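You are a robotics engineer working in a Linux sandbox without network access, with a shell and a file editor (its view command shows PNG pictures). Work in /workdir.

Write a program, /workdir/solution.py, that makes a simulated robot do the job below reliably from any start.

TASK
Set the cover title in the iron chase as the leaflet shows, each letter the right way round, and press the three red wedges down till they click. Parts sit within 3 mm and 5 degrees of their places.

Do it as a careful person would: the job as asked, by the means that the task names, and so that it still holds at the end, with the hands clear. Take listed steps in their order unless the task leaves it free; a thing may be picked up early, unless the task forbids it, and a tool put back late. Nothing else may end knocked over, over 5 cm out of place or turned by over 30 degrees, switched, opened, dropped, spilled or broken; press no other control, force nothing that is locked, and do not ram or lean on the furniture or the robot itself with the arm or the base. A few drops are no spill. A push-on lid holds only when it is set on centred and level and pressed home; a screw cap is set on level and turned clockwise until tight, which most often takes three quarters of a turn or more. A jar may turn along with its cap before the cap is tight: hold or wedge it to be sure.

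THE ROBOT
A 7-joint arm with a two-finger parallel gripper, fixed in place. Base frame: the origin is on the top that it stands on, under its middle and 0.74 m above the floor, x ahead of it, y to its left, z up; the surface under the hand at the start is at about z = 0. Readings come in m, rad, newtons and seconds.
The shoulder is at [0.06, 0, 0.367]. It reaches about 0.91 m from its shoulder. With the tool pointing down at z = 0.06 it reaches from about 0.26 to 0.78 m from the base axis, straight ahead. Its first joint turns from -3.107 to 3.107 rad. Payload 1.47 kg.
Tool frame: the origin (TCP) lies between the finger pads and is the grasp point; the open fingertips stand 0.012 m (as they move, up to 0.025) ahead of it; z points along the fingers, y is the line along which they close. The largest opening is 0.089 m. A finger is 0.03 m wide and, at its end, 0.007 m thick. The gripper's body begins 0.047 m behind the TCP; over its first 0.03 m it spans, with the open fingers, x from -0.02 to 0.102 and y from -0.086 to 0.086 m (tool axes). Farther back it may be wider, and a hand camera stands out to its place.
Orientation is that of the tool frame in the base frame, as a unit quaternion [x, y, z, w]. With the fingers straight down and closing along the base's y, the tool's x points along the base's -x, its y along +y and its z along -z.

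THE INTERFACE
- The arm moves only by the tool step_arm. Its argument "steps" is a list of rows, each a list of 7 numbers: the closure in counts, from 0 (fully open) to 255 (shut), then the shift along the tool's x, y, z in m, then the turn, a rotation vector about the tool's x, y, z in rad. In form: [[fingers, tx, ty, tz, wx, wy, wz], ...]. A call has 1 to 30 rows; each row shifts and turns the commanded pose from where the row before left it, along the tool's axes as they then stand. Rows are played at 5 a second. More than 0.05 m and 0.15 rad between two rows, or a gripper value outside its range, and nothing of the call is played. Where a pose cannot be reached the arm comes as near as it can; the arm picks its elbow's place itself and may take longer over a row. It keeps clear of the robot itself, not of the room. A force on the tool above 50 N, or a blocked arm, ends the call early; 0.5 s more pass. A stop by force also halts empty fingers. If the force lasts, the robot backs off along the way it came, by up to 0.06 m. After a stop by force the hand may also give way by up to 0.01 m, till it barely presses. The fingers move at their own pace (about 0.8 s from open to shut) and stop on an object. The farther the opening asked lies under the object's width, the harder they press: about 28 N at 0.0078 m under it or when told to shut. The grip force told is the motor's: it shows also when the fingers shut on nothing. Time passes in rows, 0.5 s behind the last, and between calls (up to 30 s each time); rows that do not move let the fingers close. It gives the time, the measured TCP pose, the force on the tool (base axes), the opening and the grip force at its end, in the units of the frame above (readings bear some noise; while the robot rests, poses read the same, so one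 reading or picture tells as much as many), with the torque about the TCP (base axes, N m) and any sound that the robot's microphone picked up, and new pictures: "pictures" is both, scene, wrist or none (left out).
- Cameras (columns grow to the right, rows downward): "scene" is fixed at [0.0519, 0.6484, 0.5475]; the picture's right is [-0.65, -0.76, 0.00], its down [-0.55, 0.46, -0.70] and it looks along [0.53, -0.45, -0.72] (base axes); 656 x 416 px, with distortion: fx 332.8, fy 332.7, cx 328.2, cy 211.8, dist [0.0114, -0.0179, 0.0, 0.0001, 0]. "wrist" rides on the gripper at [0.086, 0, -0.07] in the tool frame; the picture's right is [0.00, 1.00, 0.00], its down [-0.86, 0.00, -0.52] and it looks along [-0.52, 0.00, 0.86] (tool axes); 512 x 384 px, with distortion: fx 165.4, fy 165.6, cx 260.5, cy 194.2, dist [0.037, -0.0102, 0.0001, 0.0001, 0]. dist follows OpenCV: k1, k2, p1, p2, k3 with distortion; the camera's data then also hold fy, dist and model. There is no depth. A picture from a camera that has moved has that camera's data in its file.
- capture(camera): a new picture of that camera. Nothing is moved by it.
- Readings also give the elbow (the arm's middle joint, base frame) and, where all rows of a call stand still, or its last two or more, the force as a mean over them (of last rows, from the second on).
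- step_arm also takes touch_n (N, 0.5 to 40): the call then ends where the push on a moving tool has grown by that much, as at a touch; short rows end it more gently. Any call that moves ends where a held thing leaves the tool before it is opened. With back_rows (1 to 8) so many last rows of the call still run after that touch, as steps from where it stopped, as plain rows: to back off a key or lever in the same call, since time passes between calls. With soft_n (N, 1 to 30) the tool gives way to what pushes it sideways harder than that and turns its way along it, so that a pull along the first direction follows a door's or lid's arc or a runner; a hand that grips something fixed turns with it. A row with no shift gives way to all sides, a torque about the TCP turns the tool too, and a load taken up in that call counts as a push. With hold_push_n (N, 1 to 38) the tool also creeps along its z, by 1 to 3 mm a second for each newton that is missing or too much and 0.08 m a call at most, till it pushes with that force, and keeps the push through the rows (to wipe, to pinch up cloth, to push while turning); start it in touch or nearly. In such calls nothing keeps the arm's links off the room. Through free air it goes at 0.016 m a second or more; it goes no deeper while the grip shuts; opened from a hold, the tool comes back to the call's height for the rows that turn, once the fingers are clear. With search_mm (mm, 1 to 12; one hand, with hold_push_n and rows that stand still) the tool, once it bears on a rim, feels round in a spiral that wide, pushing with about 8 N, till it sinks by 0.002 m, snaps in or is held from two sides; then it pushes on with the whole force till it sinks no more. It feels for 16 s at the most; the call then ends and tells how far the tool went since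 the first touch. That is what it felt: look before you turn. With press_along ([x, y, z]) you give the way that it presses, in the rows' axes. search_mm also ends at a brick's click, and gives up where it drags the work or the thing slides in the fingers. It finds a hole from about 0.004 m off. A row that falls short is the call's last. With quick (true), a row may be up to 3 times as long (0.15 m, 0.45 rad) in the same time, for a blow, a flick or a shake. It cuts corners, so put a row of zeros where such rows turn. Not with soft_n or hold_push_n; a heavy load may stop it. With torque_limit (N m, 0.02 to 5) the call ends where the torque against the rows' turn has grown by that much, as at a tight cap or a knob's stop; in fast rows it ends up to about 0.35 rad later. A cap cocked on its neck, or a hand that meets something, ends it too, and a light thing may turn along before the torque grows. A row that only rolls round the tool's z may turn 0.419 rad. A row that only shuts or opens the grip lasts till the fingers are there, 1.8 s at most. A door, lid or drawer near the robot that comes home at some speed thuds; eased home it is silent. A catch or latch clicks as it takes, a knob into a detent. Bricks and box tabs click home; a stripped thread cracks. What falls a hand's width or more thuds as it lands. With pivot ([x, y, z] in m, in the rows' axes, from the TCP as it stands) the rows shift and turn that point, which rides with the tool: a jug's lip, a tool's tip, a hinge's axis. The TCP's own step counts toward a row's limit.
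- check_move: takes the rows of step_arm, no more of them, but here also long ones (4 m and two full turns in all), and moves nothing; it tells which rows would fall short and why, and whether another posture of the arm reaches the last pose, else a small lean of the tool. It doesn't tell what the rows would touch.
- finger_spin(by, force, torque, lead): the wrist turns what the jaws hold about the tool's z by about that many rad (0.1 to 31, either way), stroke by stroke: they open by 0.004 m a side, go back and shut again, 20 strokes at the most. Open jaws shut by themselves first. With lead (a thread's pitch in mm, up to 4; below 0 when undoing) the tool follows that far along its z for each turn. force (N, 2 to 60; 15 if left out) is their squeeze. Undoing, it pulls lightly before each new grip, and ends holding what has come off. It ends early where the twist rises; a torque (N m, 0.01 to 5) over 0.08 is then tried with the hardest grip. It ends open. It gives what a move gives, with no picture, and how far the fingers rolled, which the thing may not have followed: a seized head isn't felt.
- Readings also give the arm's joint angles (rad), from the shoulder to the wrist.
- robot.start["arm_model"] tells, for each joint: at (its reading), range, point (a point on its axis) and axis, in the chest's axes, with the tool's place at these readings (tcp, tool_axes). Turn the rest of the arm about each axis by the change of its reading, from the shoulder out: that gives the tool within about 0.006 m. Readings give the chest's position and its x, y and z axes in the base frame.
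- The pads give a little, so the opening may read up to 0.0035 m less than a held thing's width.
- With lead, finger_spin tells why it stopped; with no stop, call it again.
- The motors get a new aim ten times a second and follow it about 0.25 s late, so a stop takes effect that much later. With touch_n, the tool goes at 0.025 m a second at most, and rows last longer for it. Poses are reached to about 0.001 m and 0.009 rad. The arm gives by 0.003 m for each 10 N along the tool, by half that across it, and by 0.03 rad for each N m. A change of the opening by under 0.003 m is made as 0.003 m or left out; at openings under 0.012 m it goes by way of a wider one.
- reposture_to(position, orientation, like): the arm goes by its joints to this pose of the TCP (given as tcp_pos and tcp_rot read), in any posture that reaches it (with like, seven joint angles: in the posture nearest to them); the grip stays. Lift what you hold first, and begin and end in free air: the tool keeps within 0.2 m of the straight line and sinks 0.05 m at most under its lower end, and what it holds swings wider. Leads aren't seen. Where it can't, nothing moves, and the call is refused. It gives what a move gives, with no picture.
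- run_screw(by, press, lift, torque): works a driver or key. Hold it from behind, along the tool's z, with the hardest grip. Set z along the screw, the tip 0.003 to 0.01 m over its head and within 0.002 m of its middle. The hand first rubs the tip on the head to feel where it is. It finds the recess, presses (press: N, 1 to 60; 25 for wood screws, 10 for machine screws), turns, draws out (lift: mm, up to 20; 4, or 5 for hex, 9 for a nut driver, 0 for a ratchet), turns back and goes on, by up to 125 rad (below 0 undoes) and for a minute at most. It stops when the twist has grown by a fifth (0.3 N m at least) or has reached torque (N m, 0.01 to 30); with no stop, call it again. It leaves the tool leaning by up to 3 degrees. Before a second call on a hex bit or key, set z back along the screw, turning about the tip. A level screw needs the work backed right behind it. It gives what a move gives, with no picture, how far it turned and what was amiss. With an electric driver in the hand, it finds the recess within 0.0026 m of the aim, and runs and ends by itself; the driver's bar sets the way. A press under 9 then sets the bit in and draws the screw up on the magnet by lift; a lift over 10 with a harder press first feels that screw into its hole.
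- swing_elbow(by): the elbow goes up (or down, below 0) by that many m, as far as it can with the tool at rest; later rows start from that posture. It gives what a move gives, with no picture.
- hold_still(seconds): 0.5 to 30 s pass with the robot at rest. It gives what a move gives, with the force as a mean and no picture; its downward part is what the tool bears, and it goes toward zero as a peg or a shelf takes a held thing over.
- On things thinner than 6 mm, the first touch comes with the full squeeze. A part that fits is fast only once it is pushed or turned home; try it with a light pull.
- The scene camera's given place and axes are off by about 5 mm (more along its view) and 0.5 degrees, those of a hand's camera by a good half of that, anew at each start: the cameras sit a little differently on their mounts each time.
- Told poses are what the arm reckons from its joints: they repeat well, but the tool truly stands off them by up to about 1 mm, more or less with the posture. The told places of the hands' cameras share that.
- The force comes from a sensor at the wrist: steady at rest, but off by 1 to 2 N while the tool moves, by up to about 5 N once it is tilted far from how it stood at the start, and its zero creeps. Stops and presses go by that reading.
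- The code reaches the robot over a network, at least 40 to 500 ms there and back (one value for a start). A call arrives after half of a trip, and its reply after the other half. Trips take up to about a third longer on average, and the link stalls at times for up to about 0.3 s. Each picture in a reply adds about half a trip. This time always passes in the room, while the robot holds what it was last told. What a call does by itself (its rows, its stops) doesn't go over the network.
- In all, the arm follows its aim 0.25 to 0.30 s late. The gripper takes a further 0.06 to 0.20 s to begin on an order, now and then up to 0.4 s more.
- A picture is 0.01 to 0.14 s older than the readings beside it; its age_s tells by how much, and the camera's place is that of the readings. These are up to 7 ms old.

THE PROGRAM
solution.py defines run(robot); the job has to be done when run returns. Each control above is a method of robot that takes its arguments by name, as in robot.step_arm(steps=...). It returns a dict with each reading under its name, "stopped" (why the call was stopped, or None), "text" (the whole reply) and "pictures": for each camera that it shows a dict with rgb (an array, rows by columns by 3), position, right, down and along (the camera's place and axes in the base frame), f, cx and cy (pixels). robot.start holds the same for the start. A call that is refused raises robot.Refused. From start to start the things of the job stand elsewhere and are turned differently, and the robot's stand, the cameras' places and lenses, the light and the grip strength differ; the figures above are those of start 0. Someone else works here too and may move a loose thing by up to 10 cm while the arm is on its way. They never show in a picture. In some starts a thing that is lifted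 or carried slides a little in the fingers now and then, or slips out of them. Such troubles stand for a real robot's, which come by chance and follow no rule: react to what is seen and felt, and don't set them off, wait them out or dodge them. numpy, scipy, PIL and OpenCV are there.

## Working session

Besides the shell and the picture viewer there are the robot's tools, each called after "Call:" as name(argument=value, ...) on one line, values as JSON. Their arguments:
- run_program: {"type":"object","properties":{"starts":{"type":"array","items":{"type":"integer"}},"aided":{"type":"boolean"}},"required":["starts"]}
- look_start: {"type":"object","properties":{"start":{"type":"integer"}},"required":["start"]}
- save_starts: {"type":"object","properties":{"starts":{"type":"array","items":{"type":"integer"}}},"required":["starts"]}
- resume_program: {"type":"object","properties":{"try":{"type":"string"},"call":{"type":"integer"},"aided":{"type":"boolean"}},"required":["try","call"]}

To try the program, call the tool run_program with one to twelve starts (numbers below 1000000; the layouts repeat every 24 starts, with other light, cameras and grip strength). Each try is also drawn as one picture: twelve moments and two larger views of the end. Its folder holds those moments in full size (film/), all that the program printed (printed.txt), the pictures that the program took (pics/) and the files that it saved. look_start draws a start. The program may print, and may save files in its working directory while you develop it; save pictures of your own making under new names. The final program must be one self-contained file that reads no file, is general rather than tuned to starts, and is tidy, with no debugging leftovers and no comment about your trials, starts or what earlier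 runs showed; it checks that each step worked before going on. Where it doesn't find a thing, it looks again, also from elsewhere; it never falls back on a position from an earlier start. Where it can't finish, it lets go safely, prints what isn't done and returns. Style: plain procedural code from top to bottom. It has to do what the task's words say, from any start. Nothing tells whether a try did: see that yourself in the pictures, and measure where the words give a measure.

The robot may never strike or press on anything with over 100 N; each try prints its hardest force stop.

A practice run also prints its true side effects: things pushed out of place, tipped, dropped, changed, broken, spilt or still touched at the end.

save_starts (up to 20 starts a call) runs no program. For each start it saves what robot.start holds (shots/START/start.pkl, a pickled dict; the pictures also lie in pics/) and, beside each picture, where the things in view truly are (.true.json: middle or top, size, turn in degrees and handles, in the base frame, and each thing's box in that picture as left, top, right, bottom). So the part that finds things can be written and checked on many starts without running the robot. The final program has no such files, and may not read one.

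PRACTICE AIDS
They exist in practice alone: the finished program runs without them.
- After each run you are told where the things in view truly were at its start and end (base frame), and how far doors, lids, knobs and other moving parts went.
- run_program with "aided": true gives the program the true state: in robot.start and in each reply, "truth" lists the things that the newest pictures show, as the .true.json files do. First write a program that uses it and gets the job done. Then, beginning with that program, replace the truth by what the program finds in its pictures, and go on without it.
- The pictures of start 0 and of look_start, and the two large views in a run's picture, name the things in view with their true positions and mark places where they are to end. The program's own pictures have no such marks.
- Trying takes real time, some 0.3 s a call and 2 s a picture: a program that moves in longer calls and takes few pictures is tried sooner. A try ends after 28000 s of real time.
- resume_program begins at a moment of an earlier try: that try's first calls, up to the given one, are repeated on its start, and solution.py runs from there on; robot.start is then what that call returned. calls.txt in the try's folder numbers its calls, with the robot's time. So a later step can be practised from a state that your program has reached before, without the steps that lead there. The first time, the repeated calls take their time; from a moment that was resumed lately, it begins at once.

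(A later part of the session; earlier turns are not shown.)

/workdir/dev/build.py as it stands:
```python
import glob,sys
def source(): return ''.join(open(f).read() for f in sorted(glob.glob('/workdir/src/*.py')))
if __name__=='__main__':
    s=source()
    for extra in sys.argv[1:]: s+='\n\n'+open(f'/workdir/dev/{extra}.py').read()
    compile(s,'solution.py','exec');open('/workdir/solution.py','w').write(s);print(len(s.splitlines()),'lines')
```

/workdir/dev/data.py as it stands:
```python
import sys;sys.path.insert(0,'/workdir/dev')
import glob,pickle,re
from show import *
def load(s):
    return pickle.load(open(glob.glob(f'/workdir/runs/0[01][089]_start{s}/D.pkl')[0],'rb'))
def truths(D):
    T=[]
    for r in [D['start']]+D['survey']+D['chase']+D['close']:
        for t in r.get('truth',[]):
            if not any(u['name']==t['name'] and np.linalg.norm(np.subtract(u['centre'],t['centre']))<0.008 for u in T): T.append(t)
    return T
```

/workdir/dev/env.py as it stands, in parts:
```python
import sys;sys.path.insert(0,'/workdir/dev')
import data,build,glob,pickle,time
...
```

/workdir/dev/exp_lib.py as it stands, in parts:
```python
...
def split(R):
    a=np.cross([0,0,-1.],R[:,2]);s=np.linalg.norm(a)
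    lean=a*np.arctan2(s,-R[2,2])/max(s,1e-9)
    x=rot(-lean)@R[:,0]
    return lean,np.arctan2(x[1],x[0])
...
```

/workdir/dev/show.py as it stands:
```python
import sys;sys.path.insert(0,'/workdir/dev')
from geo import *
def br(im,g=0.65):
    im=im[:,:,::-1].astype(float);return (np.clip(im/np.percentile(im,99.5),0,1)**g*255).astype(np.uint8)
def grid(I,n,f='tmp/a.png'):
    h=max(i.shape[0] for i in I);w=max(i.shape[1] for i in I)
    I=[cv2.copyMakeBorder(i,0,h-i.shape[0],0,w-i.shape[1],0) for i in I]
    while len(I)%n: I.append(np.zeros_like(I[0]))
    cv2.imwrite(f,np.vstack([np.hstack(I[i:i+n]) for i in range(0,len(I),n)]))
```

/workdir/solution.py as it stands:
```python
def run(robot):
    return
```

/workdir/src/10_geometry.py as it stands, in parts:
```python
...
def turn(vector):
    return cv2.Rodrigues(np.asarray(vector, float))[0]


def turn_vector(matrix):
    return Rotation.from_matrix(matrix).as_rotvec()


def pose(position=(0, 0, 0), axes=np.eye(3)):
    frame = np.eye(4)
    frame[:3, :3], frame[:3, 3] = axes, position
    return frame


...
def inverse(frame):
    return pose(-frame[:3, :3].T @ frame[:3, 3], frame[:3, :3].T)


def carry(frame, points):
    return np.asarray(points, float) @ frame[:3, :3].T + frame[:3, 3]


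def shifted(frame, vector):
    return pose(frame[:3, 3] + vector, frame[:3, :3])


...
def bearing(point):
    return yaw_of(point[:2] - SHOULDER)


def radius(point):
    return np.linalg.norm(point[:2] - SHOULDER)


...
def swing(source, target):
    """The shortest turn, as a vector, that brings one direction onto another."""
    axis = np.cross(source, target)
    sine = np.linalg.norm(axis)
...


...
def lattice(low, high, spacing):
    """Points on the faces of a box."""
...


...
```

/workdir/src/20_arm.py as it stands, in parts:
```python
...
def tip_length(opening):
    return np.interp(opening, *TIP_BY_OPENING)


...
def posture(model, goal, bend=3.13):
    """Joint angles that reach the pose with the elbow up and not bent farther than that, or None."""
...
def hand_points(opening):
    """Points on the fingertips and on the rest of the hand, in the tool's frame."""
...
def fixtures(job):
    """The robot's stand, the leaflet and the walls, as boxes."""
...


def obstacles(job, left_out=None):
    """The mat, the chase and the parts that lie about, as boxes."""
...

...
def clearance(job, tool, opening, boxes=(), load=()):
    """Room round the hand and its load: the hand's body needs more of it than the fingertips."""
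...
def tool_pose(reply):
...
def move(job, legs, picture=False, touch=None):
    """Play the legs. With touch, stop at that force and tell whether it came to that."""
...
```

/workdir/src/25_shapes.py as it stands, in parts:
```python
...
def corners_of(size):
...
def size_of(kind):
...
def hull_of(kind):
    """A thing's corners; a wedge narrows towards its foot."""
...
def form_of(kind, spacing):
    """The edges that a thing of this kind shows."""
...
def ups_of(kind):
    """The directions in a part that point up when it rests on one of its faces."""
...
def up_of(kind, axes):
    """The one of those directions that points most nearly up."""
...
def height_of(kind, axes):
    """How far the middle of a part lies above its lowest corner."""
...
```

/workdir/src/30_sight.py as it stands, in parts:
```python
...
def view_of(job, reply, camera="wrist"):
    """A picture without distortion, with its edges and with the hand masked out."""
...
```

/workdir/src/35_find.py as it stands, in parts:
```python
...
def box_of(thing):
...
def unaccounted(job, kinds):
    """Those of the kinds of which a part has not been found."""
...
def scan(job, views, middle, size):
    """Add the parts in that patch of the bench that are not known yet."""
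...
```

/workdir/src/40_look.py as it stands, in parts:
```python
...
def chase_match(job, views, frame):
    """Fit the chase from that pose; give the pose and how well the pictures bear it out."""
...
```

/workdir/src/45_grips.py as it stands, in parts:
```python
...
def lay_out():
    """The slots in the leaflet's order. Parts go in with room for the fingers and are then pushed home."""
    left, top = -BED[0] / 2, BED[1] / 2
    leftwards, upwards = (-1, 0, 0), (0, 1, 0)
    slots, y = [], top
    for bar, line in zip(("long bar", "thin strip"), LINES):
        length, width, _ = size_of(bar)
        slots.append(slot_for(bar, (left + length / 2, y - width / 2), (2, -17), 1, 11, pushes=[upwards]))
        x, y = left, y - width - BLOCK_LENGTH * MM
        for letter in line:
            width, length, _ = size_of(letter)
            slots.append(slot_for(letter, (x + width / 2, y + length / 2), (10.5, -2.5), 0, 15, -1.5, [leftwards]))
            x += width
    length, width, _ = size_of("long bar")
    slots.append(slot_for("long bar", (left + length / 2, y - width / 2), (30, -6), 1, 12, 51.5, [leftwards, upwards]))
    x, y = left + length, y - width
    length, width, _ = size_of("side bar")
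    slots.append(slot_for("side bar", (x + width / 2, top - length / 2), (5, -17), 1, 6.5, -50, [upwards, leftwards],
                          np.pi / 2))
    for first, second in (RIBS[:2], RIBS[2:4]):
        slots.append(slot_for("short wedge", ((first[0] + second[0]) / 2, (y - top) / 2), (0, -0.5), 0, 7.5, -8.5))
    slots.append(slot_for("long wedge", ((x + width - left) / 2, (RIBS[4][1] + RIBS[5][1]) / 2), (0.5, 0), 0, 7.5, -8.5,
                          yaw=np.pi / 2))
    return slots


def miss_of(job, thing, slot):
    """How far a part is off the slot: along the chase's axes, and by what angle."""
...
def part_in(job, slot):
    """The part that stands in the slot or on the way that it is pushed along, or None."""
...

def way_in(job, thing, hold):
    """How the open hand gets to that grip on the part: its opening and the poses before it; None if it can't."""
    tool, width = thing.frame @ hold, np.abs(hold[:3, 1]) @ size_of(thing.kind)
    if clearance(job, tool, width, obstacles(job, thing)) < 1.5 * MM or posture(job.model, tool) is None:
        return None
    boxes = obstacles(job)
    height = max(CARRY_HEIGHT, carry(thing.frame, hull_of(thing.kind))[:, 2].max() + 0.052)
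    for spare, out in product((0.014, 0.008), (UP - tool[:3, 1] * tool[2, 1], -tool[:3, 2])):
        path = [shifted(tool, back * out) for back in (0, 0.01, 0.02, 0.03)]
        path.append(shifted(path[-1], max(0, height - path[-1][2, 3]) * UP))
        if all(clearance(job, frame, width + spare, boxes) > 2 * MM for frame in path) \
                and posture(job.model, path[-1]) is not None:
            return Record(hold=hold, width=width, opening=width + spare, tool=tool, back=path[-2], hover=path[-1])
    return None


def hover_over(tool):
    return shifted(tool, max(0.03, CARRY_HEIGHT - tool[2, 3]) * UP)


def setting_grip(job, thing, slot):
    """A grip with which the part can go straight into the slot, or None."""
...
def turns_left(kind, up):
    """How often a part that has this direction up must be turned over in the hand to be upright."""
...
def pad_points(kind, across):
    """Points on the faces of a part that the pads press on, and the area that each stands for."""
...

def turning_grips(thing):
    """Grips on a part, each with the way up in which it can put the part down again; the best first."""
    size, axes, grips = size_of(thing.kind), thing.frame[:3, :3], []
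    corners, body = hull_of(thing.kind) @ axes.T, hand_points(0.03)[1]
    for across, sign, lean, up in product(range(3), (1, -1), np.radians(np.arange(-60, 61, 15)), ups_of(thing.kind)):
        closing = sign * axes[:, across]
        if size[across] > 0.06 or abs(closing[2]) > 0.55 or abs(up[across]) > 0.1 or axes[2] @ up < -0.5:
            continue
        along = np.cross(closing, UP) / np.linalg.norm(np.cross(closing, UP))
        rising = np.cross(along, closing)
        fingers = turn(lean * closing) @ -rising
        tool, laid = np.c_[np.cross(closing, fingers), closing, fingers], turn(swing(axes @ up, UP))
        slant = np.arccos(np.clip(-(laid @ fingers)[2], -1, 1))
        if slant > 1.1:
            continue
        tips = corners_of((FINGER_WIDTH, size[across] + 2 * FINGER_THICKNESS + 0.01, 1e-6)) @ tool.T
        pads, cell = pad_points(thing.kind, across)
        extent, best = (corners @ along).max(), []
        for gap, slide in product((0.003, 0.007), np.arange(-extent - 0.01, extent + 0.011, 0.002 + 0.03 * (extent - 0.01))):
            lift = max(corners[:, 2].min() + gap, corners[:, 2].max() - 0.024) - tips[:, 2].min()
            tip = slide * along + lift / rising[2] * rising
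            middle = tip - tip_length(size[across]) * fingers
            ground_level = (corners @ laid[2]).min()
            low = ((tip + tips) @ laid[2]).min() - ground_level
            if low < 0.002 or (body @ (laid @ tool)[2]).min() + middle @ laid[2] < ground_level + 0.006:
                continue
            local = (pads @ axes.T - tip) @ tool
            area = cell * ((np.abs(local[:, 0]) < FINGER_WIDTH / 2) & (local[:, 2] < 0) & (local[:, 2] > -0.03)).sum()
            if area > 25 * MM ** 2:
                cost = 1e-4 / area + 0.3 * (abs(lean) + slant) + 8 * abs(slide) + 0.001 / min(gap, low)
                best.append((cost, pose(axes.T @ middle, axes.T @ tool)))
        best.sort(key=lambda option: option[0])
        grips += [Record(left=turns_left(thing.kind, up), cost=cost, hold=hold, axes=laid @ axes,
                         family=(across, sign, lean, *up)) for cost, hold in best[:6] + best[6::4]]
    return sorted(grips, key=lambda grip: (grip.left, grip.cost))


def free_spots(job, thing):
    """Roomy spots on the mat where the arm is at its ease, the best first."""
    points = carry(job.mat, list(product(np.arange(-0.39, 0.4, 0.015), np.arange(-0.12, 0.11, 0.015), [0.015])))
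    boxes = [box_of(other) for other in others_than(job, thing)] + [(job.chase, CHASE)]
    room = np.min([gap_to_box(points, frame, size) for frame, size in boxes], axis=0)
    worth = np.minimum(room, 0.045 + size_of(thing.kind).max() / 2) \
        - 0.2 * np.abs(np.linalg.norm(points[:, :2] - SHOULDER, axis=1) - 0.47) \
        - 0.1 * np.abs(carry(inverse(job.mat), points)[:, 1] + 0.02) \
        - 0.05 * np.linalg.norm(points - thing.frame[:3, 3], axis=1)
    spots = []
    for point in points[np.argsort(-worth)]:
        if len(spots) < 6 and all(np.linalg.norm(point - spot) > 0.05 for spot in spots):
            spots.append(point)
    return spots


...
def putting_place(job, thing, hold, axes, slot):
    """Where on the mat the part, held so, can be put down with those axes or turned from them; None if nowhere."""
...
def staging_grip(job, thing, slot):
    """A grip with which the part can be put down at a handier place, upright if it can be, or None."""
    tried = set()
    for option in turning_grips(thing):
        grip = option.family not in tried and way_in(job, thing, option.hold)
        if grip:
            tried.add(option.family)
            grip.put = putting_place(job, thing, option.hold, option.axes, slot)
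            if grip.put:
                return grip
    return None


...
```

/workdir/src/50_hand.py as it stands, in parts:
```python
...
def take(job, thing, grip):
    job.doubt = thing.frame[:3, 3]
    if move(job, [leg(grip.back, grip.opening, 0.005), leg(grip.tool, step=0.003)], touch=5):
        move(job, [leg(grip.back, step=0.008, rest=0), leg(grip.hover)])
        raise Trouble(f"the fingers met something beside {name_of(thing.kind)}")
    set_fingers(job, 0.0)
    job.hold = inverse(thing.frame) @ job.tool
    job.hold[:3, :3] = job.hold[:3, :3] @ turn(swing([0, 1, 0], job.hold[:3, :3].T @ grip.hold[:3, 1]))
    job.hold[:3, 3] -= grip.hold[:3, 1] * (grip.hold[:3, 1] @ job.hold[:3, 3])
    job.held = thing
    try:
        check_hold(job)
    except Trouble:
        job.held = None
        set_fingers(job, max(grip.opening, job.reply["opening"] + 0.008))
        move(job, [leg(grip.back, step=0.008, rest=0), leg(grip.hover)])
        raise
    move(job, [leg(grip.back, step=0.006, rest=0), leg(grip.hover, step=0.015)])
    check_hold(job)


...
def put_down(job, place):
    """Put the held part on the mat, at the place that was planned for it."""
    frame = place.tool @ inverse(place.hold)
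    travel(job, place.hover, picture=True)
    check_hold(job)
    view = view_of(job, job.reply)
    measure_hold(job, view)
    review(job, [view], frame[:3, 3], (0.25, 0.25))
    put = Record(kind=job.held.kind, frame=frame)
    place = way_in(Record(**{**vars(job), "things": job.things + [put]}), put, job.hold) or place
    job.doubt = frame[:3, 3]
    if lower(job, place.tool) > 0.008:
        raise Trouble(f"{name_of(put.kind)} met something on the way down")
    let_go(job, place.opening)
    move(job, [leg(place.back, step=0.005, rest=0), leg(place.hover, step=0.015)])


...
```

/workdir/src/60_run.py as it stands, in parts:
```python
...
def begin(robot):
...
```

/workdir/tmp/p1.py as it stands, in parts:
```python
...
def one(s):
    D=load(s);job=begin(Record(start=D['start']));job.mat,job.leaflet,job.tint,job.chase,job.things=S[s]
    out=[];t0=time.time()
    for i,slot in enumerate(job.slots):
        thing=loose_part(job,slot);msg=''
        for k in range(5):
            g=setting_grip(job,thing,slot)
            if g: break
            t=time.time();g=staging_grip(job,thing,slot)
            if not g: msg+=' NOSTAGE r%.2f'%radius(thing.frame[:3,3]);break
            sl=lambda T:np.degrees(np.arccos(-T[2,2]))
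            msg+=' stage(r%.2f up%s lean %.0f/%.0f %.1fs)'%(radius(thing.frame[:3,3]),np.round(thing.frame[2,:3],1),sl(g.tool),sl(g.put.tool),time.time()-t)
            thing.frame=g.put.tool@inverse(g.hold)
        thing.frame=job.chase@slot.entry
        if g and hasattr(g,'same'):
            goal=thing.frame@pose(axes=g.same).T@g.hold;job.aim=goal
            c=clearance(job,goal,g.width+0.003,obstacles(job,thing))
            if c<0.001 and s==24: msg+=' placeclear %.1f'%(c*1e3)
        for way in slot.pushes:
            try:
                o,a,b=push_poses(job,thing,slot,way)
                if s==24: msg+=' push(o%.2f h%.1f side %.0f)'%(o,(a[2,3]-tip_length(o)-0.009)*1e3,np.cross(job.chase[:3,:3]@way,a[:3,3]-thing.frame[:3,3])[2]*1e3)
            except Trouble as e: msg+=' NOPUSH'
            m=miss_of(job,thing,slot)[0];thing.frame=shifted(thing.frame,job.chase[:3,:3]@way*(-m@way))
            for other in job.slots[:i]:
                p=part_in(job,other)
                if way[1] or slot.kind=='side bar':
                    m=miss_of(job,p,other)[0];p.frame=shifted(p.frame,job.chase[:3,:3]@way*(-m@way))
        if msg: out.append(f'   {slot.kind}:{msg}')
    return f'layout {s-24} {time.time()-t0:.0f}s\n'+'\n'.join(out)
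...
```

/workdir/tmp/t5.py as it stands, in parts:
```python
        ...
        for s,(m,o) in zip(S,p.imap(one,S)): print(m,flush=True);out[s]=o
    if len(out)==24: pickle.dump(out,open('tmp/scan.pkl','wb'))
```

```bash
cd /workdir && cat > tmp/p2.py <<'E'
import sys;sys.path.insert(0,'dev')
from env import *
S=pickle.load(open('tmp/scan.pkl','rb'))
I=[]
for s,kind in ((30,'side bar'),(39,'long bar'),(41,'long bar'),(46,'long bar')):
    D=load(s);job=begin(Record(start=D['start']));job.mat,job.leaflet,job.tint,job.chase,job.things=S[s]
    im=np.full((420,1000,3),255,np.uint8)
    def P(p): q=carry(inverse(job.mat),p);return np.int32(np.c_[500+q[:,0]*1000,210-q[:,1]*1000])
    for f,sz in [(job.mat,MAT),(job.chase,CHASE)]+[box_of(t) for t in job.things]+fixtures(job)[:3]+[(job.leaflet,np.array([.42,.002,0.001]))]:
        cv2.polylines(im,[cv2.convexHull(P(carry(f,corners_of(sz))))],True,(0,0,0))
    for t in job.things:
        cv2.putText(im,t.kind[:6],tuple(P(t.frame[None,:3,3])[0]),0,0.4,(255,0,0))
        if t.kind==kind:
            G=turning_grips(t);ok=[g for g in G[:300] if way_in(job,t,g.hold)]
            print(s,t.kind,'r %.2f'%radius(t.frame[:3,3]),t.frame[2,:3],len(G),len(ok),[(g.left,round(g.cost,2)) for g in ok[:3]])
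            last=t
    for p in free_spots(job,last): cv2.circle(im,tuple(P(p[None])[0]),4,(0,0,255),-1)
    I.append(im)
grid(I,2)
E
python tmp/p2.py
```

```text
30 side bar r 0.25 [0.1  0.05 0.99] 347 0 []
39 long bar r 0.46 [0. 1. 0.] 554 29 [(1, np.float64(2.9)), (1, np.float64(4.16)), (2, np.float64(0.57))]
39 long bar r 0.26 [ 0. -0.  1.] 570 0 []
41 long bar r 0.45 [-0.  1. -0.] 554 0 []
41 long bar r 0.30 [-0. -0.  1.] 570 129 [(0, np.float64(0.49)), (0, np.float64(0.49)), (0, np.float64(0.49))]
46 long bar r 0.18 [0. 0. 1.] 570 0 []
46 long bar r 0.29 [ 0. -0.  1.] 570 131 [(0, np.float64(0.43)), (0, np.float64(0.43)), (0, np.float64(0.44))]
```

View /workdir/tmp/a.png

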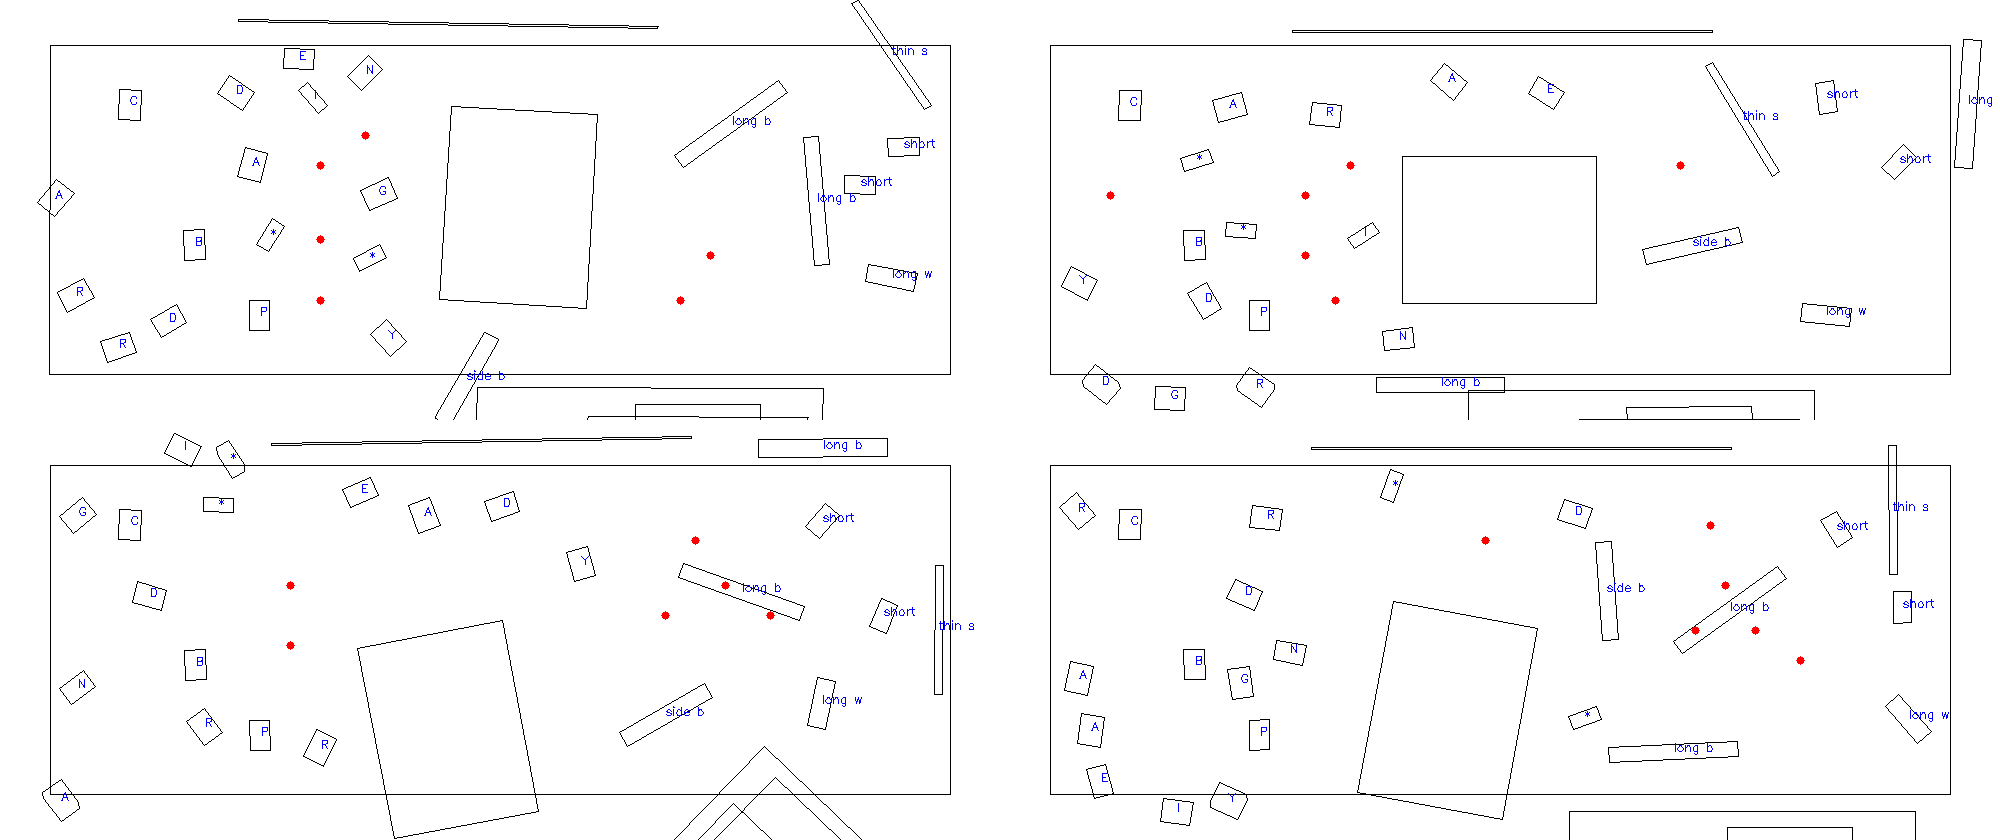

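```bash
cd /workdir && python - <<'E'
def sub(f,a,b):
    s=open(f).read();assert s.count(a)>=1,(f,a);open(f,'w').write(s.replace(a,b))
def cut(f,a,b,new):
    s=open(f).read();i=s.index(a);j=s.index(b,i) if b else len(s);open(f,'w').write(s[:i]+new+s[j:])
f='/workdir/src/45_grips.py'
sub(f,'product((0.003, 0.007), np.arange','product((0.003, 0.006, 0.0095), np.arange')
cut(f,'def way_in','def hover_over','''def way_in(job, thing, hold):
    """How the open hand gets to that grip on the part, and back with it; None if it can't."""
    size = size_of(thing.kind)
    tool, width = thing.frame @ hold, np.abs(hold[:3, 1]) @ size
    if clearance(job, tool, width, obstacles(job, thing)) < 1.5 * MM or posture(job.model, tool) is None:
        return None
    boxes, load = obstacles(job), carry(inverse(hold), lattice(-size / 2, size / 2, 0.01))
    height = max(CARRY_HEIGHT, carry(thing.frame, hull_of(thing.kind))[:, 2].max() + 0.052)
    outward = turn((0, 0, bearing(tool[:3, 3])))[:, 0]
    for spare, out, draw in product((0.014, 0.008), (UP - tool[:3, 1] * tool[2, 1], -tool[:3, 2]), (0, 0.04, 0.08)):
        path = [shifted(tool, back * out) for back in (0, 0.01, 0.02, 0.03)]
        path.append(shifted(path[-1], draw * outward))
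        path.append(shifted(path[-1], max(0, height - path[-1][2, 3]) * UP))
        if all(clearance(job, frame, width + spare, boxes) > 2 * MM for frame in path) \\
                and clearance(job, path[-1], width, (), load) > 0.005 and posture(job.model, path[-1]) is not None:
            return Record(hold=hold, width=width, opening=width + spare, tool=tool, hover=path[-1],
                          back=[leg(path[3], step=0.006, rest=0), leg(path[4], step=0.01, rest=0), leg(path[5], step=0.015)])
    return None


''')
sub(f,'''        best.sort(key=lambda option: option[0])
        grips += [Record(left=turns_left(thing.kind, up), cost=cost, hold=hold, axes=laid @ axes,
                         family=(across, sign, lean, *up)) for cost, hold in best[:6] + best[6::4]]
''','')
sub(f,'''                best.append((cost, pose(axes.T @ middle, axes.T @ tool)))
''','''                grips.append(Record(left=turns_left(thing.kind, up), cost=cost, hold=pose(axes.T @ middle, axes.T @ tool),
                                    axes=laid @ axes, family=(across, sign, lean, *up)))
''')
sub(f,'extent, best = (corners @ along).max(), []','extent = (corners @ along).max()')
sub(f,'np.arange(-extent - 0.01, extent + 0.011, 0.002 + 0.03 * (extent - 0.01))','np.linspace(-1, 1, 17) * (extent + 0.008)')
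f='/workdir/src/50_hand.py'
sub(f,'''    if move(job, [leg(grip.back, grip.opening, 0.005), leg(grip.tool, step=0.003)], touch=5):
        move(job, [leg(grip.back, step=0.008, rest=0), leg(grip.hover)])''','''    legs = [leg(piece.goal, grip.opening, 0.005, rest=0) for piece in grip.back[1::-1]] + [leg(grip.tool, step=0.003)]
    if move(job, legs, touch=5):
        move(job, grip.back)''')
sub(f,'''        move(job, [leg(grip.back, step=0.008, rest=0), leg(grip.hover)])
        raise
    move(job, [leg(grip.back, step=0.006, rest=0), leg(grip.hover, step=0.015)])''','''        move(job, grip.back)
        raise
    move(job, grip.back)''')
sub(f,'''    move(job, [leg(place.back, step=0.005, rest=0), leg(place.hover, step=0.015)])''','''    move(job, place.back)''')
E
cat > tmp/p2.py <<'E'
import sys;sys.path.insert(0,'dev')
from env import *
from collections import Counter
S=pickle.load(open('tmp/scan.pkl','rb'))
for s,kind,r in ((30,'side bar',.25),(39,'long bar',.26),(41,'long bar',.45),(46,'long bar',.18)):
    D=load(s);job=begin(Record(start=D['start']));job.mat,job.leaflet,job.tint,job.chase,job.things=S[s]
    t=min((t for t in job.things if t.kind==kind),key=lambda t:abs(radius(t.frame[:3,3])-r))
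    t0=time.time();G=turning_grips(t);C=Counter();t1=time.time()
    for g in G:
        tool=t.frame@g.hold;w=np.abs(g.hold[:3,1])@size_of(t.kind)
        C['fix' if clearance(job,tool,w)<0.0015 else 'obst' if clearance(job,tool,w,obstacles(job,t))<0.0015 else 'ik' if posture(job.model,tool) is None else 'way' if not way_in(job,t,g.hold) else 'ok%d'%g.left]+=1
    print(s,len(G),C,round(t1-t0,1),round(time.time()-t1,1))
E
python tmp/p2.py
```

```text
30 645 Counter({'fix': 571, 'obst': 46, 'ik': 23, 'ok1': 5}) 0.1 0.6
39 1072 Counter({'fix': 856, 'obst': 113, 'ik': 65, 'ok0': 31, 'ok1': 7}) 0.1 1.9
41 794 Counter({'fix': 450, 'obst': 152, 'ok2': 86, 'way': 70, 'ik': 36}) 0.1 4.4
46 1072 Counter({'fix': 1012, 'ik': 52, 'way': 6, 'ok0': 1, 'ok1': 1}) 0.1 1.0
```

```bash
cd /workdir && python - <<'E'
def sub(f,a,b):
    s=open(f).read();assert s.count(a)>=1,(f,a);open(f,'w').write(s.replace(a,b))
def cut(f,a,b,new):
    s=open(f).read();i=s.index(a);j=s.index(b,i) if b else len(s);open(f,'w').write(s[:i]+new+s[j:])
f='/workdir/src/45_grips.py'
cut(f,'def turning_grips','def free_spots','''def squared(hold):
    """A grip as it is once the pads have centred the part and squared it up."""
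    closing = np.round(hold[:3, 1])
    hold = pose(axes=turn(swing(hold[:3, 1], closing))) @ hold
    return shifted(hold, -closing * (closing @ hold[:3, 3]))


def holds_with(thing, across, tool, axes, laid):
    """The grips with those tool axes that stay off the ground, now and when the part is laid down, and their costs.

    The part has the axes once it is gripped, and is then turned by laid."""
    width, corners = size_of(thing.kind)[across], hull_of(thing.kind) @ thing.frame[:3, :3].T
    along = np.cross(tool[:, 1], UP) / np.linalg.norm(np.cross(tool[:, 1], UP))
    rising = np.cross(along, tool[:, 1])
    tips = corners_of((FINGER_WIDTH, width + 2 * FINGER_THICKNESS + 0.01, 1e-6)) @ tool.T
    body = (hand_points(0.03)[1] - tip_length(width) * UP) @ tool.T
    spare = height_of(thing.kind, laid @ axes) + min((tips @ laid[2]).min(), (body @ laid[2]).min() - 0.004)
    pads, cell = pad_points(thing.kind, across)
    for gap, slide in product((0.003, 0.006, 0.0095), np.linspace(-1, 1, 17) * ((corners @ along).max() + 0.008)):
        lift = max(corners[:, 2].min() + gap, corners[:, 2].max() - 0.024) - tips[:, 2].min()
        tip = slide * along + lift / rising[2] * rising
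        low = spare + tip @ laid[2]
        x, _, z = ((pads @ axes.T - tip) @ tool).T
        area = cell * ((np.abs(x) < FINGER_WIDTH / 2) & (z < 0) & (z > -0.03)).sum()
        if low > 0.002 and area > 25 * MM ** 2:
            hold = pose(axes=thing.frame[:3, :3].T) @ pose(tip - tip_length(width) * tool[:, 2], tool)
            yield hold, 1e-4 / area + 8 * abs(slide) + 0.001 / min(gap, low)


def turning_grips(thing):
    """Grips on a part, each with the way up in which it can put the part down again; the best first."""
    kind, grips = thing.kind, []
    now = up_of(kind, thing.frame[:3, :3])
    for across, sign, lean, roll, up in product(range(3), (1, -1), np.radians(np.arange(-60, 61, 15)),
                                                (0, 0.33, -0.33), ups_of(kind)):
        if size_of(kind)[across] > 0.06 or max(abs(now[across]), abs(up[across])) > 0.1 or now @ up < (0.9 if roll else -0.5) \\
                or turns_left(kind, up) > turns_left(kind, now):
            continue
        axes = turn(roll * np.cross(thing.frame[:3, across], UP)) @ thing.frame[:3, :3]
        closing = sign * axes[:, across]
        fingers = turn(lean * closing) @ turn(swing(closing * (1, 1, 0), closing)) @ -UP
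        laid = turn(swing(axes @ up, UP))
        slant = np.arccos(np.clip(-laid[2] @ fingers, -1, 1))
        if slant < 1.1:
            grips += [Record(left=turns_left(kind, up), cost=cost + 0.3 * (abs(lean) + slant) + 2 * abs(roll), hold=hold,
                             axes=laid @ axes, family=(across, sign, lean, roll, *up))
                      for hold, cost in holds_with(thing, across, np.c_[np.cross(closing, fingers), closing, fingers], axes, laid)]
    return sorted(grips, key=lambda grip: (grip.left, grip.cost))


''')
sub(f,'grip.put = putting_place(job, thing, option.hold, option.axes, slot)','grip.put = putting_place(job, thing, squared(option.hold), option.axes, slot)')
f='/workdir/src/50_hand.py'
cut(f,'    job.hold = inverse(thing.frame) @ job.tool','    try:','''    job.held, job.hold = thing, squared(inverse(thing.frame) @ job.tool)
''')
sub('tmp/p1.py','g.put.tool@inverse(g.hold)','g.put.tool@inverse(g.put.hold)')
sub('tmp/p1.py',"lean %.0f/%.0f %.1fs)'%(radius(thing.frame[:3,3]),np.round(thing.frame[2,:3],1),sl(g.tool),sl(g.put.tool),","lean %.0f/%.0f%s %.1fs)'%(radius(thing.frame[:3,3]),np.round(thing.frame[2,:3],1),sl(g.tool),sl(g.put.tool),' ROLL'*int(np.abs(g.hold[:3,1]).max()<.99),")
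E
export OMP_NUM_THREADS=1 OPENBLAS_NUM_THREADS=1; python tmp/p2.py; time python tmp/p1.py | grep -E "layout|ROLL|NO|\) stage|[0-9][0-9]\.[0-9]s|lean [46]" | cut -c1-250
```

```text
30 1349 Counter({'fix': 1279, 'obst': 23, 'ok0': 22, 'ik': 21, 'way': 4}) 0.1 1.1
39 1533 Counter({'fix': 1143, 'obst': 205, 'ik': 91, 'ok0': 62, 'way': 32}) 0.1 4.0
41 958 Counter({'fix': 462, 'obst': 234, 'way': 140, 'ok2': 86, 'ik': 36}) 0.2 6.3
46 1532 Counter({'fix': 1066, 'ok0': 296, 'ik': 117, 'obst': 31, 'way': 22}) 0.1 7.4
layout 0 5s
layout 1 10s
   Y: stage(r0.59 up[ 1. -0.  0.] lean 60/30 0.4s)
layout 2 7s
layout 3 10s
layout 4 11s
   *: stage(r0.78 up[-1. -0.  0.] lean 30/30 2.5s) stage(r0.47 up[-1. -0. -0.] lean 30/60 0.5s)
layout 5 12s
   *: stage(r0.76 up[-1. -0.  0.] lean 30/30 1.6s) stage(r0.51 up[-1.  0.  0.] lean 60/30 0.3s)
layout 6 7s
   side bar: stage(r0.25 up[0.1 0.1 1. ] lean 22/21 ROLL 0.9s)
layout 7 6s
layout 8 7s
layout 9 11s
   A: stage(r0.76 up[ 1. -0.  0.] lean 15/15 1.3s) stage(r0.49 up[1. 0. 0.] lean 30/60 0.4s)
layout 10 8s
   long bar: stage(r0.15 up[-0. -0.  1.] lean 19/0 ROLL 0.8s)
layout 11 7s
layout 12 8s
layout 13 9s
layout 14 8s
layout 15 8s
   long bar: stage(r0.46 up[0. 1. 0.] lean 30/60 1.2s) stage(r0.46 up[ 1. -0.  0.] lean 30/60 0.5s)
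layout 16 8s
   *: stage(r0.13 up[-1.  0. -0.] lean 15/15 0.8s) stage(r0.46 up[-1.  0. -0.] lean 30/60 0.3s)
layout 17 14s
   I: stage(r0.71 up[-1.  0. -0.] lean 0/0 2.5s) stage(r0.50 up[-1.  0. -0.] lean 60/30 0.3s)
   long bar: stage(r0.45 up[-0.  1. -0.] lean 0/0 1.3s) stage(r0.48 up[0. 1. 0.] lean 60/30 0.6s) stage(r0.48 up[-1. -0.  0.] lean 30/60 0.5s)
layout 18 10s
   R: stage(r0.75 up[-1.  0. -0.] lean 60/30 0.4s)
layout 19 10s
layout 20 8s
   thin strip: stage(r0.45 up[-0.  1.  0.] lean 0/0 0.8s) stage(r0.37 up[-0.  1.  0.] lean 30/60 0.7s) stage(r0.50 up[-1.  0. -0.] lean 30/60 0.5s)
layout 21 7s
layout 22 10s
   long bar: stage(r0.18 up[0. 0. 1.] lean 19/0 ROLL 0.7s)
   I: stage(r0.62 up[-1.  0. -0.] lean 0/0 1.2s) stage(r0.52 up[-1. -0. -0.] lean 60/30 0.3s)
layout 23 16s
   R: stage(r0.83 up[ 0. -0.  1.] lean 60/60 5.2s)
real	1m54.516s
user	3m37.293s
sys	0m0.143s
```

```bash
cd /workdir && df -h . | tail -1 && cat > dev/dbg.py <<'E'
import pickle, time, traceback, copy
_LOG = open('log.txt', 'w', buffering=1); _J = [None]; _CALLS = []; _SNAP = {}; _T0 = time.time(); _DEPTH = [0]
np.set_printoptions(precision=1, suppress=True, linewidth=200, floatmode='fixed')
def _log(*a):
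    j = _J[0]
    _LOG.write('%4d %6.1f %s%s\n' % (len(_CALLS), j.reply['time_s'] if j else 0, ' ' * _DEPTH[0], ' '.join(str(x) for x in a)))
class _Robot:
    def __init__(s, r): s.r = r; s.start = r.start; s.Refused = r.Refused
    def __getattr__(s, n):
        f = getattr(s.r, n)
        def g(**k):
            out = f(**k)
            slim = {**out, 'pictures': {c: {a: b for a, b in p.items() if a != 'rgb'} for c, p in out.get('pictures', {}).items()}}
            _CALLS.append((n, k, slim))
            if out.get('stopped') or out.get('heard') or 'out of reach' in out['text']:
                extra = [l for l in out['text'].split('\n') if 'out of reach' in l]
                _log('  !', n, (out.get('stopped') or '')[:90], out.get('heard') or '', np.array(out['contact_force']), *extra)
            if n != 'step_arm': _log('  .', n, np.round(out['joint angles'], 2).tolist())
            return out
        return g
def _desc(x):
    if isinstance(x, Record) and hasattr(x, 'kind'):
        return '<%s>' % x.kind if not hasattr(x, 'frame') else '[%s %s up%s]' % (x.kind, x.frame[:3, 3] * 1e3, x.frame[2, :3])
    return ''
def _wrap(name, after=None, before=None, quiet=False):
    f = globals()[name]
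    def g(*a, **k):
        if not quiet: _log(name, *[d for d in map(_desc, a) if d])
        b = before(*a, **k) if before else None
        _DEPTH[0] += 1
        try: out = f(*a, **k)
        except Trouble as e:
            if not getattr(e, 'seen', 0): e.seen = 1; _log('TROUBLE in', name, ':', e); _TR.append(str(e))
            raise
        finally: _DEPTH[0] -= 1
        if after: after(out, b, *a, **k)
        return out
    globals()[name] = g
_TR = []
def _snap(job, *a):
    _SNAP[len(_CALLS)] = pickle.dumps(Record(**{k: v for k, v in vars(job).items() if k not in ('robot', 'reply')}).__dict__)
def _rel(a, b):
    d = inverse(a) @ b; return '%s %s' % (d[:3, 3] * 1e3, np.degrees(turn_vector(d[:3, :3])))
def _state(job):
    return ' '.join('%s%s' % (s.kind[:2], np.r_[miss_of(job, t, s)[0][:2] * 1e3, np.degrees(miss_of(job, t, s)[1])]) for s in job.slots for t in [part_in(job, s)] if t)
def _slotlog(out, b, job, slot):
    t = part_in(job, slot)
    _log('  -> miss', *((miss_of(job, t, slot)[0] * 1e3, '%.1f deg' % np.degrees(miss_of(job, t, slot)[1])) if t else ('NONE',)), 'things', len(job.things))
for _n in ('survey_again', 'look_round', 'identify', 'stage', 'set_in', 'put_down', 'press', 'recover', 'free_hand', 'inspect'): _wrap(_n)
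for _n in ('pick', 'travel', 'check_hold', 'push_poses'): _wrap(_n, quiet=True)
_wrap('forget')
_wrap('advance', before=_snap)
_wrap('press', before=_snap, quiet=True)
_wrap('survey', after=lambda o, b, job: _log('mount', _rel(np.eye(4), job.mount), 'missing', unaccounted(job, STOCK), len(job.things)))
_wrap('scan', quiet=True, before=lambda job, *a: (len(job.things), unaccounted(job, STOCK)), after=lambda o, b, job, *a: _log('scan for', b[1] if b[0] else '', 'found', *[_desc(t) for t in job.things[b[0]:] if b[0]]))
_wrap('refresh', quiet=True, before=lambda j, v, t: t.frame, after=lambda o, b, j, v, t: _log('refresh', _rel(b, t.frame)))
_wrap('measure_hold', quiet=True, before=lambda j, v: j.held.frame, after=lambda o, b, j, v: _log('in hand', (j.held.frame[:3, 3] - b[:3, 3]) @ j.tool[:3, :3] * 1e3, np.degrees(turn_vector(j.held.frame[:3, :3] @ b[:3, :3].T) @ j.tool[:3, :3])))
_wrap('follow_chase', quiet=True, before=lambda j, v: j.chase, after=lambda o, b, j, v: _log('chase', _rel(b, j.chase), 'match %.2f' % chase_match(j, v, j.chase)[1]))
_wrap('take', quiet=True, after=lambda o, b, j, t, g: _log('took: opening %.1f width %.1f q %s' % (j.reply['opening'] * 1e3, g.width * 1e3, np.array(j.reply['joint angles']))))
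_wrap('lower', quiet=True, after=lambda o, b, j, g: _log('lowered: off', (j.tool[:3, 3] - g[:3, 3]) @ j.chase[:3, :3] * 1e3, np.degrees(turn_vector(j.tool[:3, :3] @ g[:3, :3].T)), 'q', np.array(j.reply['joint angles'])))
_wrap('push', after=lambda o, b, j, t, s, w: _log('  pushed to', miss_of(j, t, s)[0] * 1e3, 'force', np.array(_CALLS[-2][2]['contact_force']) @ j.chase[:3, :3]))
_wrap('look_at_slot', quiet=True, after=_slotlog)
_begin, _run, _survey = begin, run, survey
def begin(robot):
    job = _J[0] = _begin(robot)
    return job
RESUME = None
def survey(job):
    if RESUME is None: return _survey(job)
    state = pickle.loads(pickle.load(open('/workdir/runs/%s/dbg.pkl' % RESUME[0], 'rb'))['snap'][RESUME[1]])
    state.pop('model'); vars(job).update(state)
def run(robot):
    try: _run(_Robot(robot))
    except Exception: _log(traceback.format_exc()); print(traceback.format_exc()[-700:])
    finally:
        job = _J[0]
        if job.chase is not None: _log('END', _state(job), [s.clicked for s in job.slots[-3:]])
        print('real %.0f s, sim %.0f s, troubles %d' % (time.time() - _T0, job.reply['time_s'], len(_TR)))
        pickle.dump({'calls': _CALLS, 'snap': _SNAP}, open('dbg.pkl', 'wb'))
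E
python dev/build.py dbg
```

```text
/dev/vda        252G  2.1G   80G   3% /
1876 lines
```

Call:
run_program(starts=[56])

```text
start 56: the program ran to its end; ended at 239 s after 123 calls; force stops 0; side effects: none; picture: runs/012_start56/film.png
truly, at the start (base frame, m): iron chase middle [0.3, 0.29, 0.014], turned -90.0 degrees; letter n block middle [0.176, 0.407, 0.018], turned -150.0 degrees; letter e block middle [0.293, 0.526, 0.018], turned 157.0 degrees; letter d block middle [0.409, 0.386, 0.018], turned -102.0 degrees; letter r block middle [0.352, 0.636, 0.018], turned -82.0 degrees; letter a block middle [0.467, 0.598, 0.018], turned 120.0 degrees; letter g block middle [0.158, 0.591, 0.018], turned 173.0 degrees; flower block middle [0.398, 0.221, 0.018], turned -176.0 degrees; letter y block middle [0.339, 0.457, 0.018], turned -121.0 degrees; letter r block middle [0.261, 0.419, 0.018], turned 177.0 degrees; letter a block middle [0.161, 0.485, 0.018], turned 144.0 degrees; letter i block middle [0.388, 0.483, 0.018], turned 14.0 degrees; letter d block middle [0.239, 0.603, 0.018], turned -28.0 degrees; flower block middle [0.358, 0.148, 0.018], turned 108.0 degrees; long bar middle [0.452, 0.097, 0.015], turned 73.0 degrees; long bar middle [0.3, 0.061, 0.015], turned 101.0 degrees
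truly, at the end (base frame, m): iron chase middle [0.3, 0.29, 0.014], turned -90.0 degrees; letter n block middle [0.176, 0.407, 0.018], turned -150.0 degrees; letter e block middle [0.293, 0.526, 0.018], turned 157.0 degrees; letter d block middle [0.409, 0.386, 0.018], turned -102.0 degrees; letter r block middle [0.352, 0.636, 0.018], turned -82.0 degrees; letter a block middle [0.467, 0.598, 0.018], turned 120.0 degrees; letter g block middle [0.158, 0.591, 0.018], turned 173.0 degrees; flower block middle [0.398, 0.221, 0.018], turned -176.0 degrees; letter y block middle [0.339, 0.457, 0.018], turned -121.0 degrees; letter r block middle [0.261, 0.419, 0.018], turned 177.0 degrees; letter a block middle [0.161, 0.485, 0.018], turned 144.0 degrees; letter i block middle [0.388, 0.483, 0.018], turned 14.0 degrees; letter d block middle [0.239, 0.603, 0.018], turned -28.0 degrees; flower block middle [0.358, 0.148, 0.018], turned 108.0 degrees; long bar middle [0.452, 0.097, 0.015], turned 73.0 degrees; long bar middle [0.337, 0.307, 0.018], turned 90.0 degrees
Stopped: the long bar could not be got into its place.
real 232 s, sim 239 s, troubles 12
```

```bash
cd /workdir && wc -l src/*.py | tail -1; head -70 runs/012_start56/log.txt | cut -c1-220
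```

```text
 1795 total
   0    0.0 survey
   1    0.0    . reposture_to [0.78, -0.19, 0.06, 2.39, 0.01, 0.94, -1.51]
  10   20.4     ! swing_elbow   [-0.4 -0.3  0.3] out of reach, approached as far as the arm can: row 1
  10   20.4     . swing_elbow [0.85, 0.01, -0.3, 2.63, 0.0, 0.5, -0.0]
  12   23.2     ! swing_elbow   [0.0 0.1 0.2] out of reach, approached as far as the arm can: row 1
  12   23.2     . swing_elbow [0.56, -0.18, -0.47, 2.82, -0.17, 0.49, 0.13]
  14   26.3     ! swing_elbow   [ 0.2  0.3 -0.1] out of reach, approached as far as the arm can: row 1
  14   26.3     . swing_elbow [0.68, -0.23, -0.44, 2.65, -0.09, 1.2, 0.09]
  16   31.2     ! swing_elbow   [0.0 0.3 0.2] out of reach, approached as far as the arm can: row 1
  16   31.2     . swing_elbow [-0.12, -0.4, -0.4, 2.89, -0.15, 0.88, 1.04]
  18   35.3     ! swing_elbow   [ 0.0 -0.1  0.4] out of reach, approached as far as the arm can: row 1
  18   35.3     . swing_elbow [0.13, -0.11, -0.49, 2.76, -0.12, 0.49, 0.09]
  21   46.4     ! swing_elbow   [-0.2 -0.2  0.1] out of reach, approached as far as the arm can: row 1
  21   46.4     . swing_elbow [0.27, 0.12, 0.57, 2.76, -0.22, 0.29, 0.17]
  22   51.5  scan for  found
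  22   51.5 mount [2.6 0.2 7.7] [ 0.2 -0.0  0.0] missing [] 23
  22   51.5 advance <long bar>
  22   51.5  inspect [long bar [300.0  60.6  14.9] up[ 0.0 -0.0  1.0]]
  23   51.5      ! swing_elbow   [-0.4 -0.1 -0.3] out of reach, approached as far as the arm can: row 1
  23   51.5      . swing_elbow [0.06, 0.36, 0.66, 2.46, -0.51, 0.44, -1.83]
  24   65.2   refresh [0.2 0.1 0.1] [ 0.0 -0.0 -0.0]
  24   65.2  set_in [long bar [300.2  60.4  14.9] up[0.0 0.0 1.0]] <long bar>
  25   65.2       ! swing_elbow   [-0.3  0.0  0.1] out of reach, approached as far as the arm can: row 1
  25   65.2       . swing_elbow [-0.57, 0.05, 0.59, 2.81, -0.1, 0.29, -2.48]
  26   68.4    refresh [ 0.1 -0.1 -0.0] [-0.0 -0.0  0.1]
  29   76.1    took: opening 14.7 width 15.0 q [-0.6  0.0  0.9  3.0 -0.0  0.1 -1.5]
  30   76.1      ! swing_elbow   [-0.4  0.0 -0.3] out of reach, approached as far as the arm can: row 1
  30   76.1      . swing_elbow [-0.63, 0.01, 0.86, 3.02, -0.04, 0.12, -1.49]
  31   79.3   in hand [-0.4 -0.0  0.6] [ 0.0 -0.1 -0.0]
  31   79.3   chase [ 0.0  0.3 -0.0] [ 0.0 -0.0 -0.1] match 0.76
  32   79.3      ! step_arm stopped in row 20: the force on the tool changed by as much as was asked; the commanded po  [-0.3 -0.3  0.4]
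  32   84.3   lowered: off [-0.0  0.2 -0.7] [0.1 0.0 0.2] q [ 0.3  0.5  0.4  2.4 -0.7  0.3 -0.2]
  34   87.2  push [long bar [334.5 305.1  18.0] up[ 0.0 -0.0  1.0]] <long bar>
  35   87.2      ! swing_elbow   [-0.4  0.0 -0.3] out of reach, approached as far as the arm can: row 1
  35   87.2      . swing_elbow [0.42, 0.4, 0.36, 2.44, -0.41, 0.36, -0.43]
  37   89.6     ! step_arm stopped in row 14: the force on the tool changed by as much as was asked; the commanded po  [ 0.1 -0.8  0.6]
  37   93.1   TROUBLE in push : the fingers met something behind the long bar
  37   93.1 recover
  37   93.1  free_hand
  38   93.1     . hold_still [0.52, 0.48, 0.27, 2.45, -0.5, 0.26, -0.31]
  39   95.9  look_round
  40   95.9      ! swing_elbow   [-0.5 -0.1  0.0] out of reach, approached as far as the arm can: row 1
  40   95.9      . swing_elbow [0.44, 0.38, 0.37, 2.48, -0.42, 0.34, -0.38]
  42   98.3      ! swing_elbow   [-0.6 -0.3 -0.1] out of reach, approached as far as the arm can: row 1
  42   98.3      . swing_elbow [0.15, 0.04, 0.54, 2.74, -0.06, 0.37, -0.83]
  43  100.7   chase [ 0.2 -0.1  0.0] [-0.0  0.0  0.1] match 0.77
  43  100.7 advance <long bar>
  43  100.7  push [long bar [334.0 304.8  18.1] up[0.0 0.0 1.0]] <long bar>
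  44  100.7      ! swing_elbow   [-0.5 -0.7 -0.2] out of reach, approached as far as the arm can: row 1
  44  100.7      . swing_elbow [0.27, 0.23, 0.56, 2.51, -0.28, 0.45, -0.79]
  46  103.7     ! step_arm stopped in row 14: the force on the tool changed by as much as was asked; the commanded po  [-0.4 -0.4  0.4]
  46  107.1   TROUBLE in push : the fingers met something behind the long bar
  46  107.1 recover
  46  107.1  free_hand
  47  107.1     . hold_still [0.5, 0.48, 0.28, 2.46, -0.52, 0.26, -0.32]
  48  109.9  look_round
  49  109.9      ! swing_elbow   [-0.4 -0.1 -0.1] out of reach, approached as far as the arm can: row 1
  49  109.9      . swing_elbow [0.42, 0.38, 0.38, 2.49, -0.43, 0.33, -0.38]
  51  112.4      ! swing_elbow   [-0.4 -0.2 -0.3] out of reach, approached as far as the arm can: row 1
  51  112.4      . swing_elbow [0.12, 0.04, 0.56, 2.74, -0.07, 0.37, -0.82]
  52  114.9   chase [-0.0 -0.2 -0.0] [ 0.0  0.0 -0.0] match 0.77
  52  114.9 advance <long bar>
  52  114.9  push [long bar [334.6 305.0  18.0] up[0.0 0.0 1.0]] <long bar>
  53  114.9      ! swing_elbow   [-0.2 -0.2  0.1] out of reach, approached as far as the arm can: row 1
  53  114.9      . swing_elbow [0.25, 0.23, 0.58, 2.51, -0.3, 0.44, -0.78]
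  55  117.8     ! step_arm stopped in row 14: the force on the tool changed by as much as was asked; the commanded po  [-0.2 -0.6  0.5]
  55  121.3   TROUBLE in push : the fingers met something behind the long bar
  55  121.3 recover
  55  121.3  free_hand
  56  121.3     . hold_still [0.49, 0.48, 0.3, 2.45, -0.53, 0.27, -0.31]
```

```bash
cd /workdir && cat > dev/rp.py <<'E'
import sys;sys.path.insert(0,'/workdir/dev')
from env import *
class Run:
    def __init__(s,n):
        s.dir=glob.glob(f'/workdir/runs/{n}*')[0];d=pickle.load(open(s.dir+'/dbg.pkl','rb'));s.calls,s.snap=d['calls'],d['snap']
    def reply(s,n):
        r=dict(s.calls[n-1][2]);r['pictures']={c:{**p,'rgb':cv2.imread(f'{s.dir}/pics/{n:03d}_{c}.png')[:,:,::-1].copy()} for c,p in r['pictures'].items()};return r
    def job(s,n):
        k=max(k for k in s.snap if k<=n);j=Record(**pickle.loads(s.snap[k]));j.reply=s.reply(k);j.robot=None;return j
    def view(s,job,n): return view_of(job,s.reply(n))
    def pics(s): return [i+1 for i,c in enumerate(s.calls) if c[2]['pictures']]
    def show(s,job,n,scale=2,crop=None):
        v=s.view(job,n);return draw(v,[(form_of('chase',0.004),job.chase)]+[(form_of(t.kind,0.002),t.frame) for t in job.things],scale,crop)
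E
python - <<'E'
import sys;sys.path.insert(0,'dev')
from rp import *
R=Run('012');job=R.job(44)
for n in range(31,40):
    r=R.calls[n-1][2];T=inverse(job.chase)@tool_pose(r)
    print(n,R.calls[n-1][0],len(R.calls[n-1][1].get('steps',[])),T[:3,3]*1e3,'tip above floor %.1f'%((r['tcp_pos'][2]-tip_length(r['opening'])-0.009)*1e3),r['opening'],T[:3,1])
print(np.round(R.calls[36][1]['steps'],4).tolist())
print(miss_of(job,part_in(job,job.slots[0]),job.slots[0]), (inverse(job.chase)@part_in(job,job.slots[0]).frame)[:3,3]*1e3)
grid([R.show(job,n) for n in (31,41,43)],2)
E
```

```text
[ WARN:0@0.170] global loadsave.cpp:275 findDecoder imread_('/workdir/runs/012_start56/pics/043_wrist.png'): can't open/read file: check file path/integrity
Traceback (most recent call last):
  File "<stdin>", line 3, in <module>
  File "/workdir/dev/rp.py", line 9, in job
    k=max(k for k in s.snap if k<=n);j=Record(**pickle.loads(s.snap[k]));j.reply=s.reply(k);j.robot=None;return j
                                                                                 ~~~~~~~^^^
  File "/workdir/dev/rp.py", line 7, in reply
    r=dict(s.calls[n-1][2]);r['pictures']={c:{**p,'rgb':cv2.imread(f'{s.dir}/pics/{n:03d}_{c}.png')[:,:,::-1].copy()} for c,p in r['pictures'].items()};return r
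                                                        ~~~~~~~~~~~~~~~~~~~~~~~~~~~~~~~~~~~~~~~~~~~^^^^^^^^^^
TypeError: 'NoneType' object is not subscriptable
```

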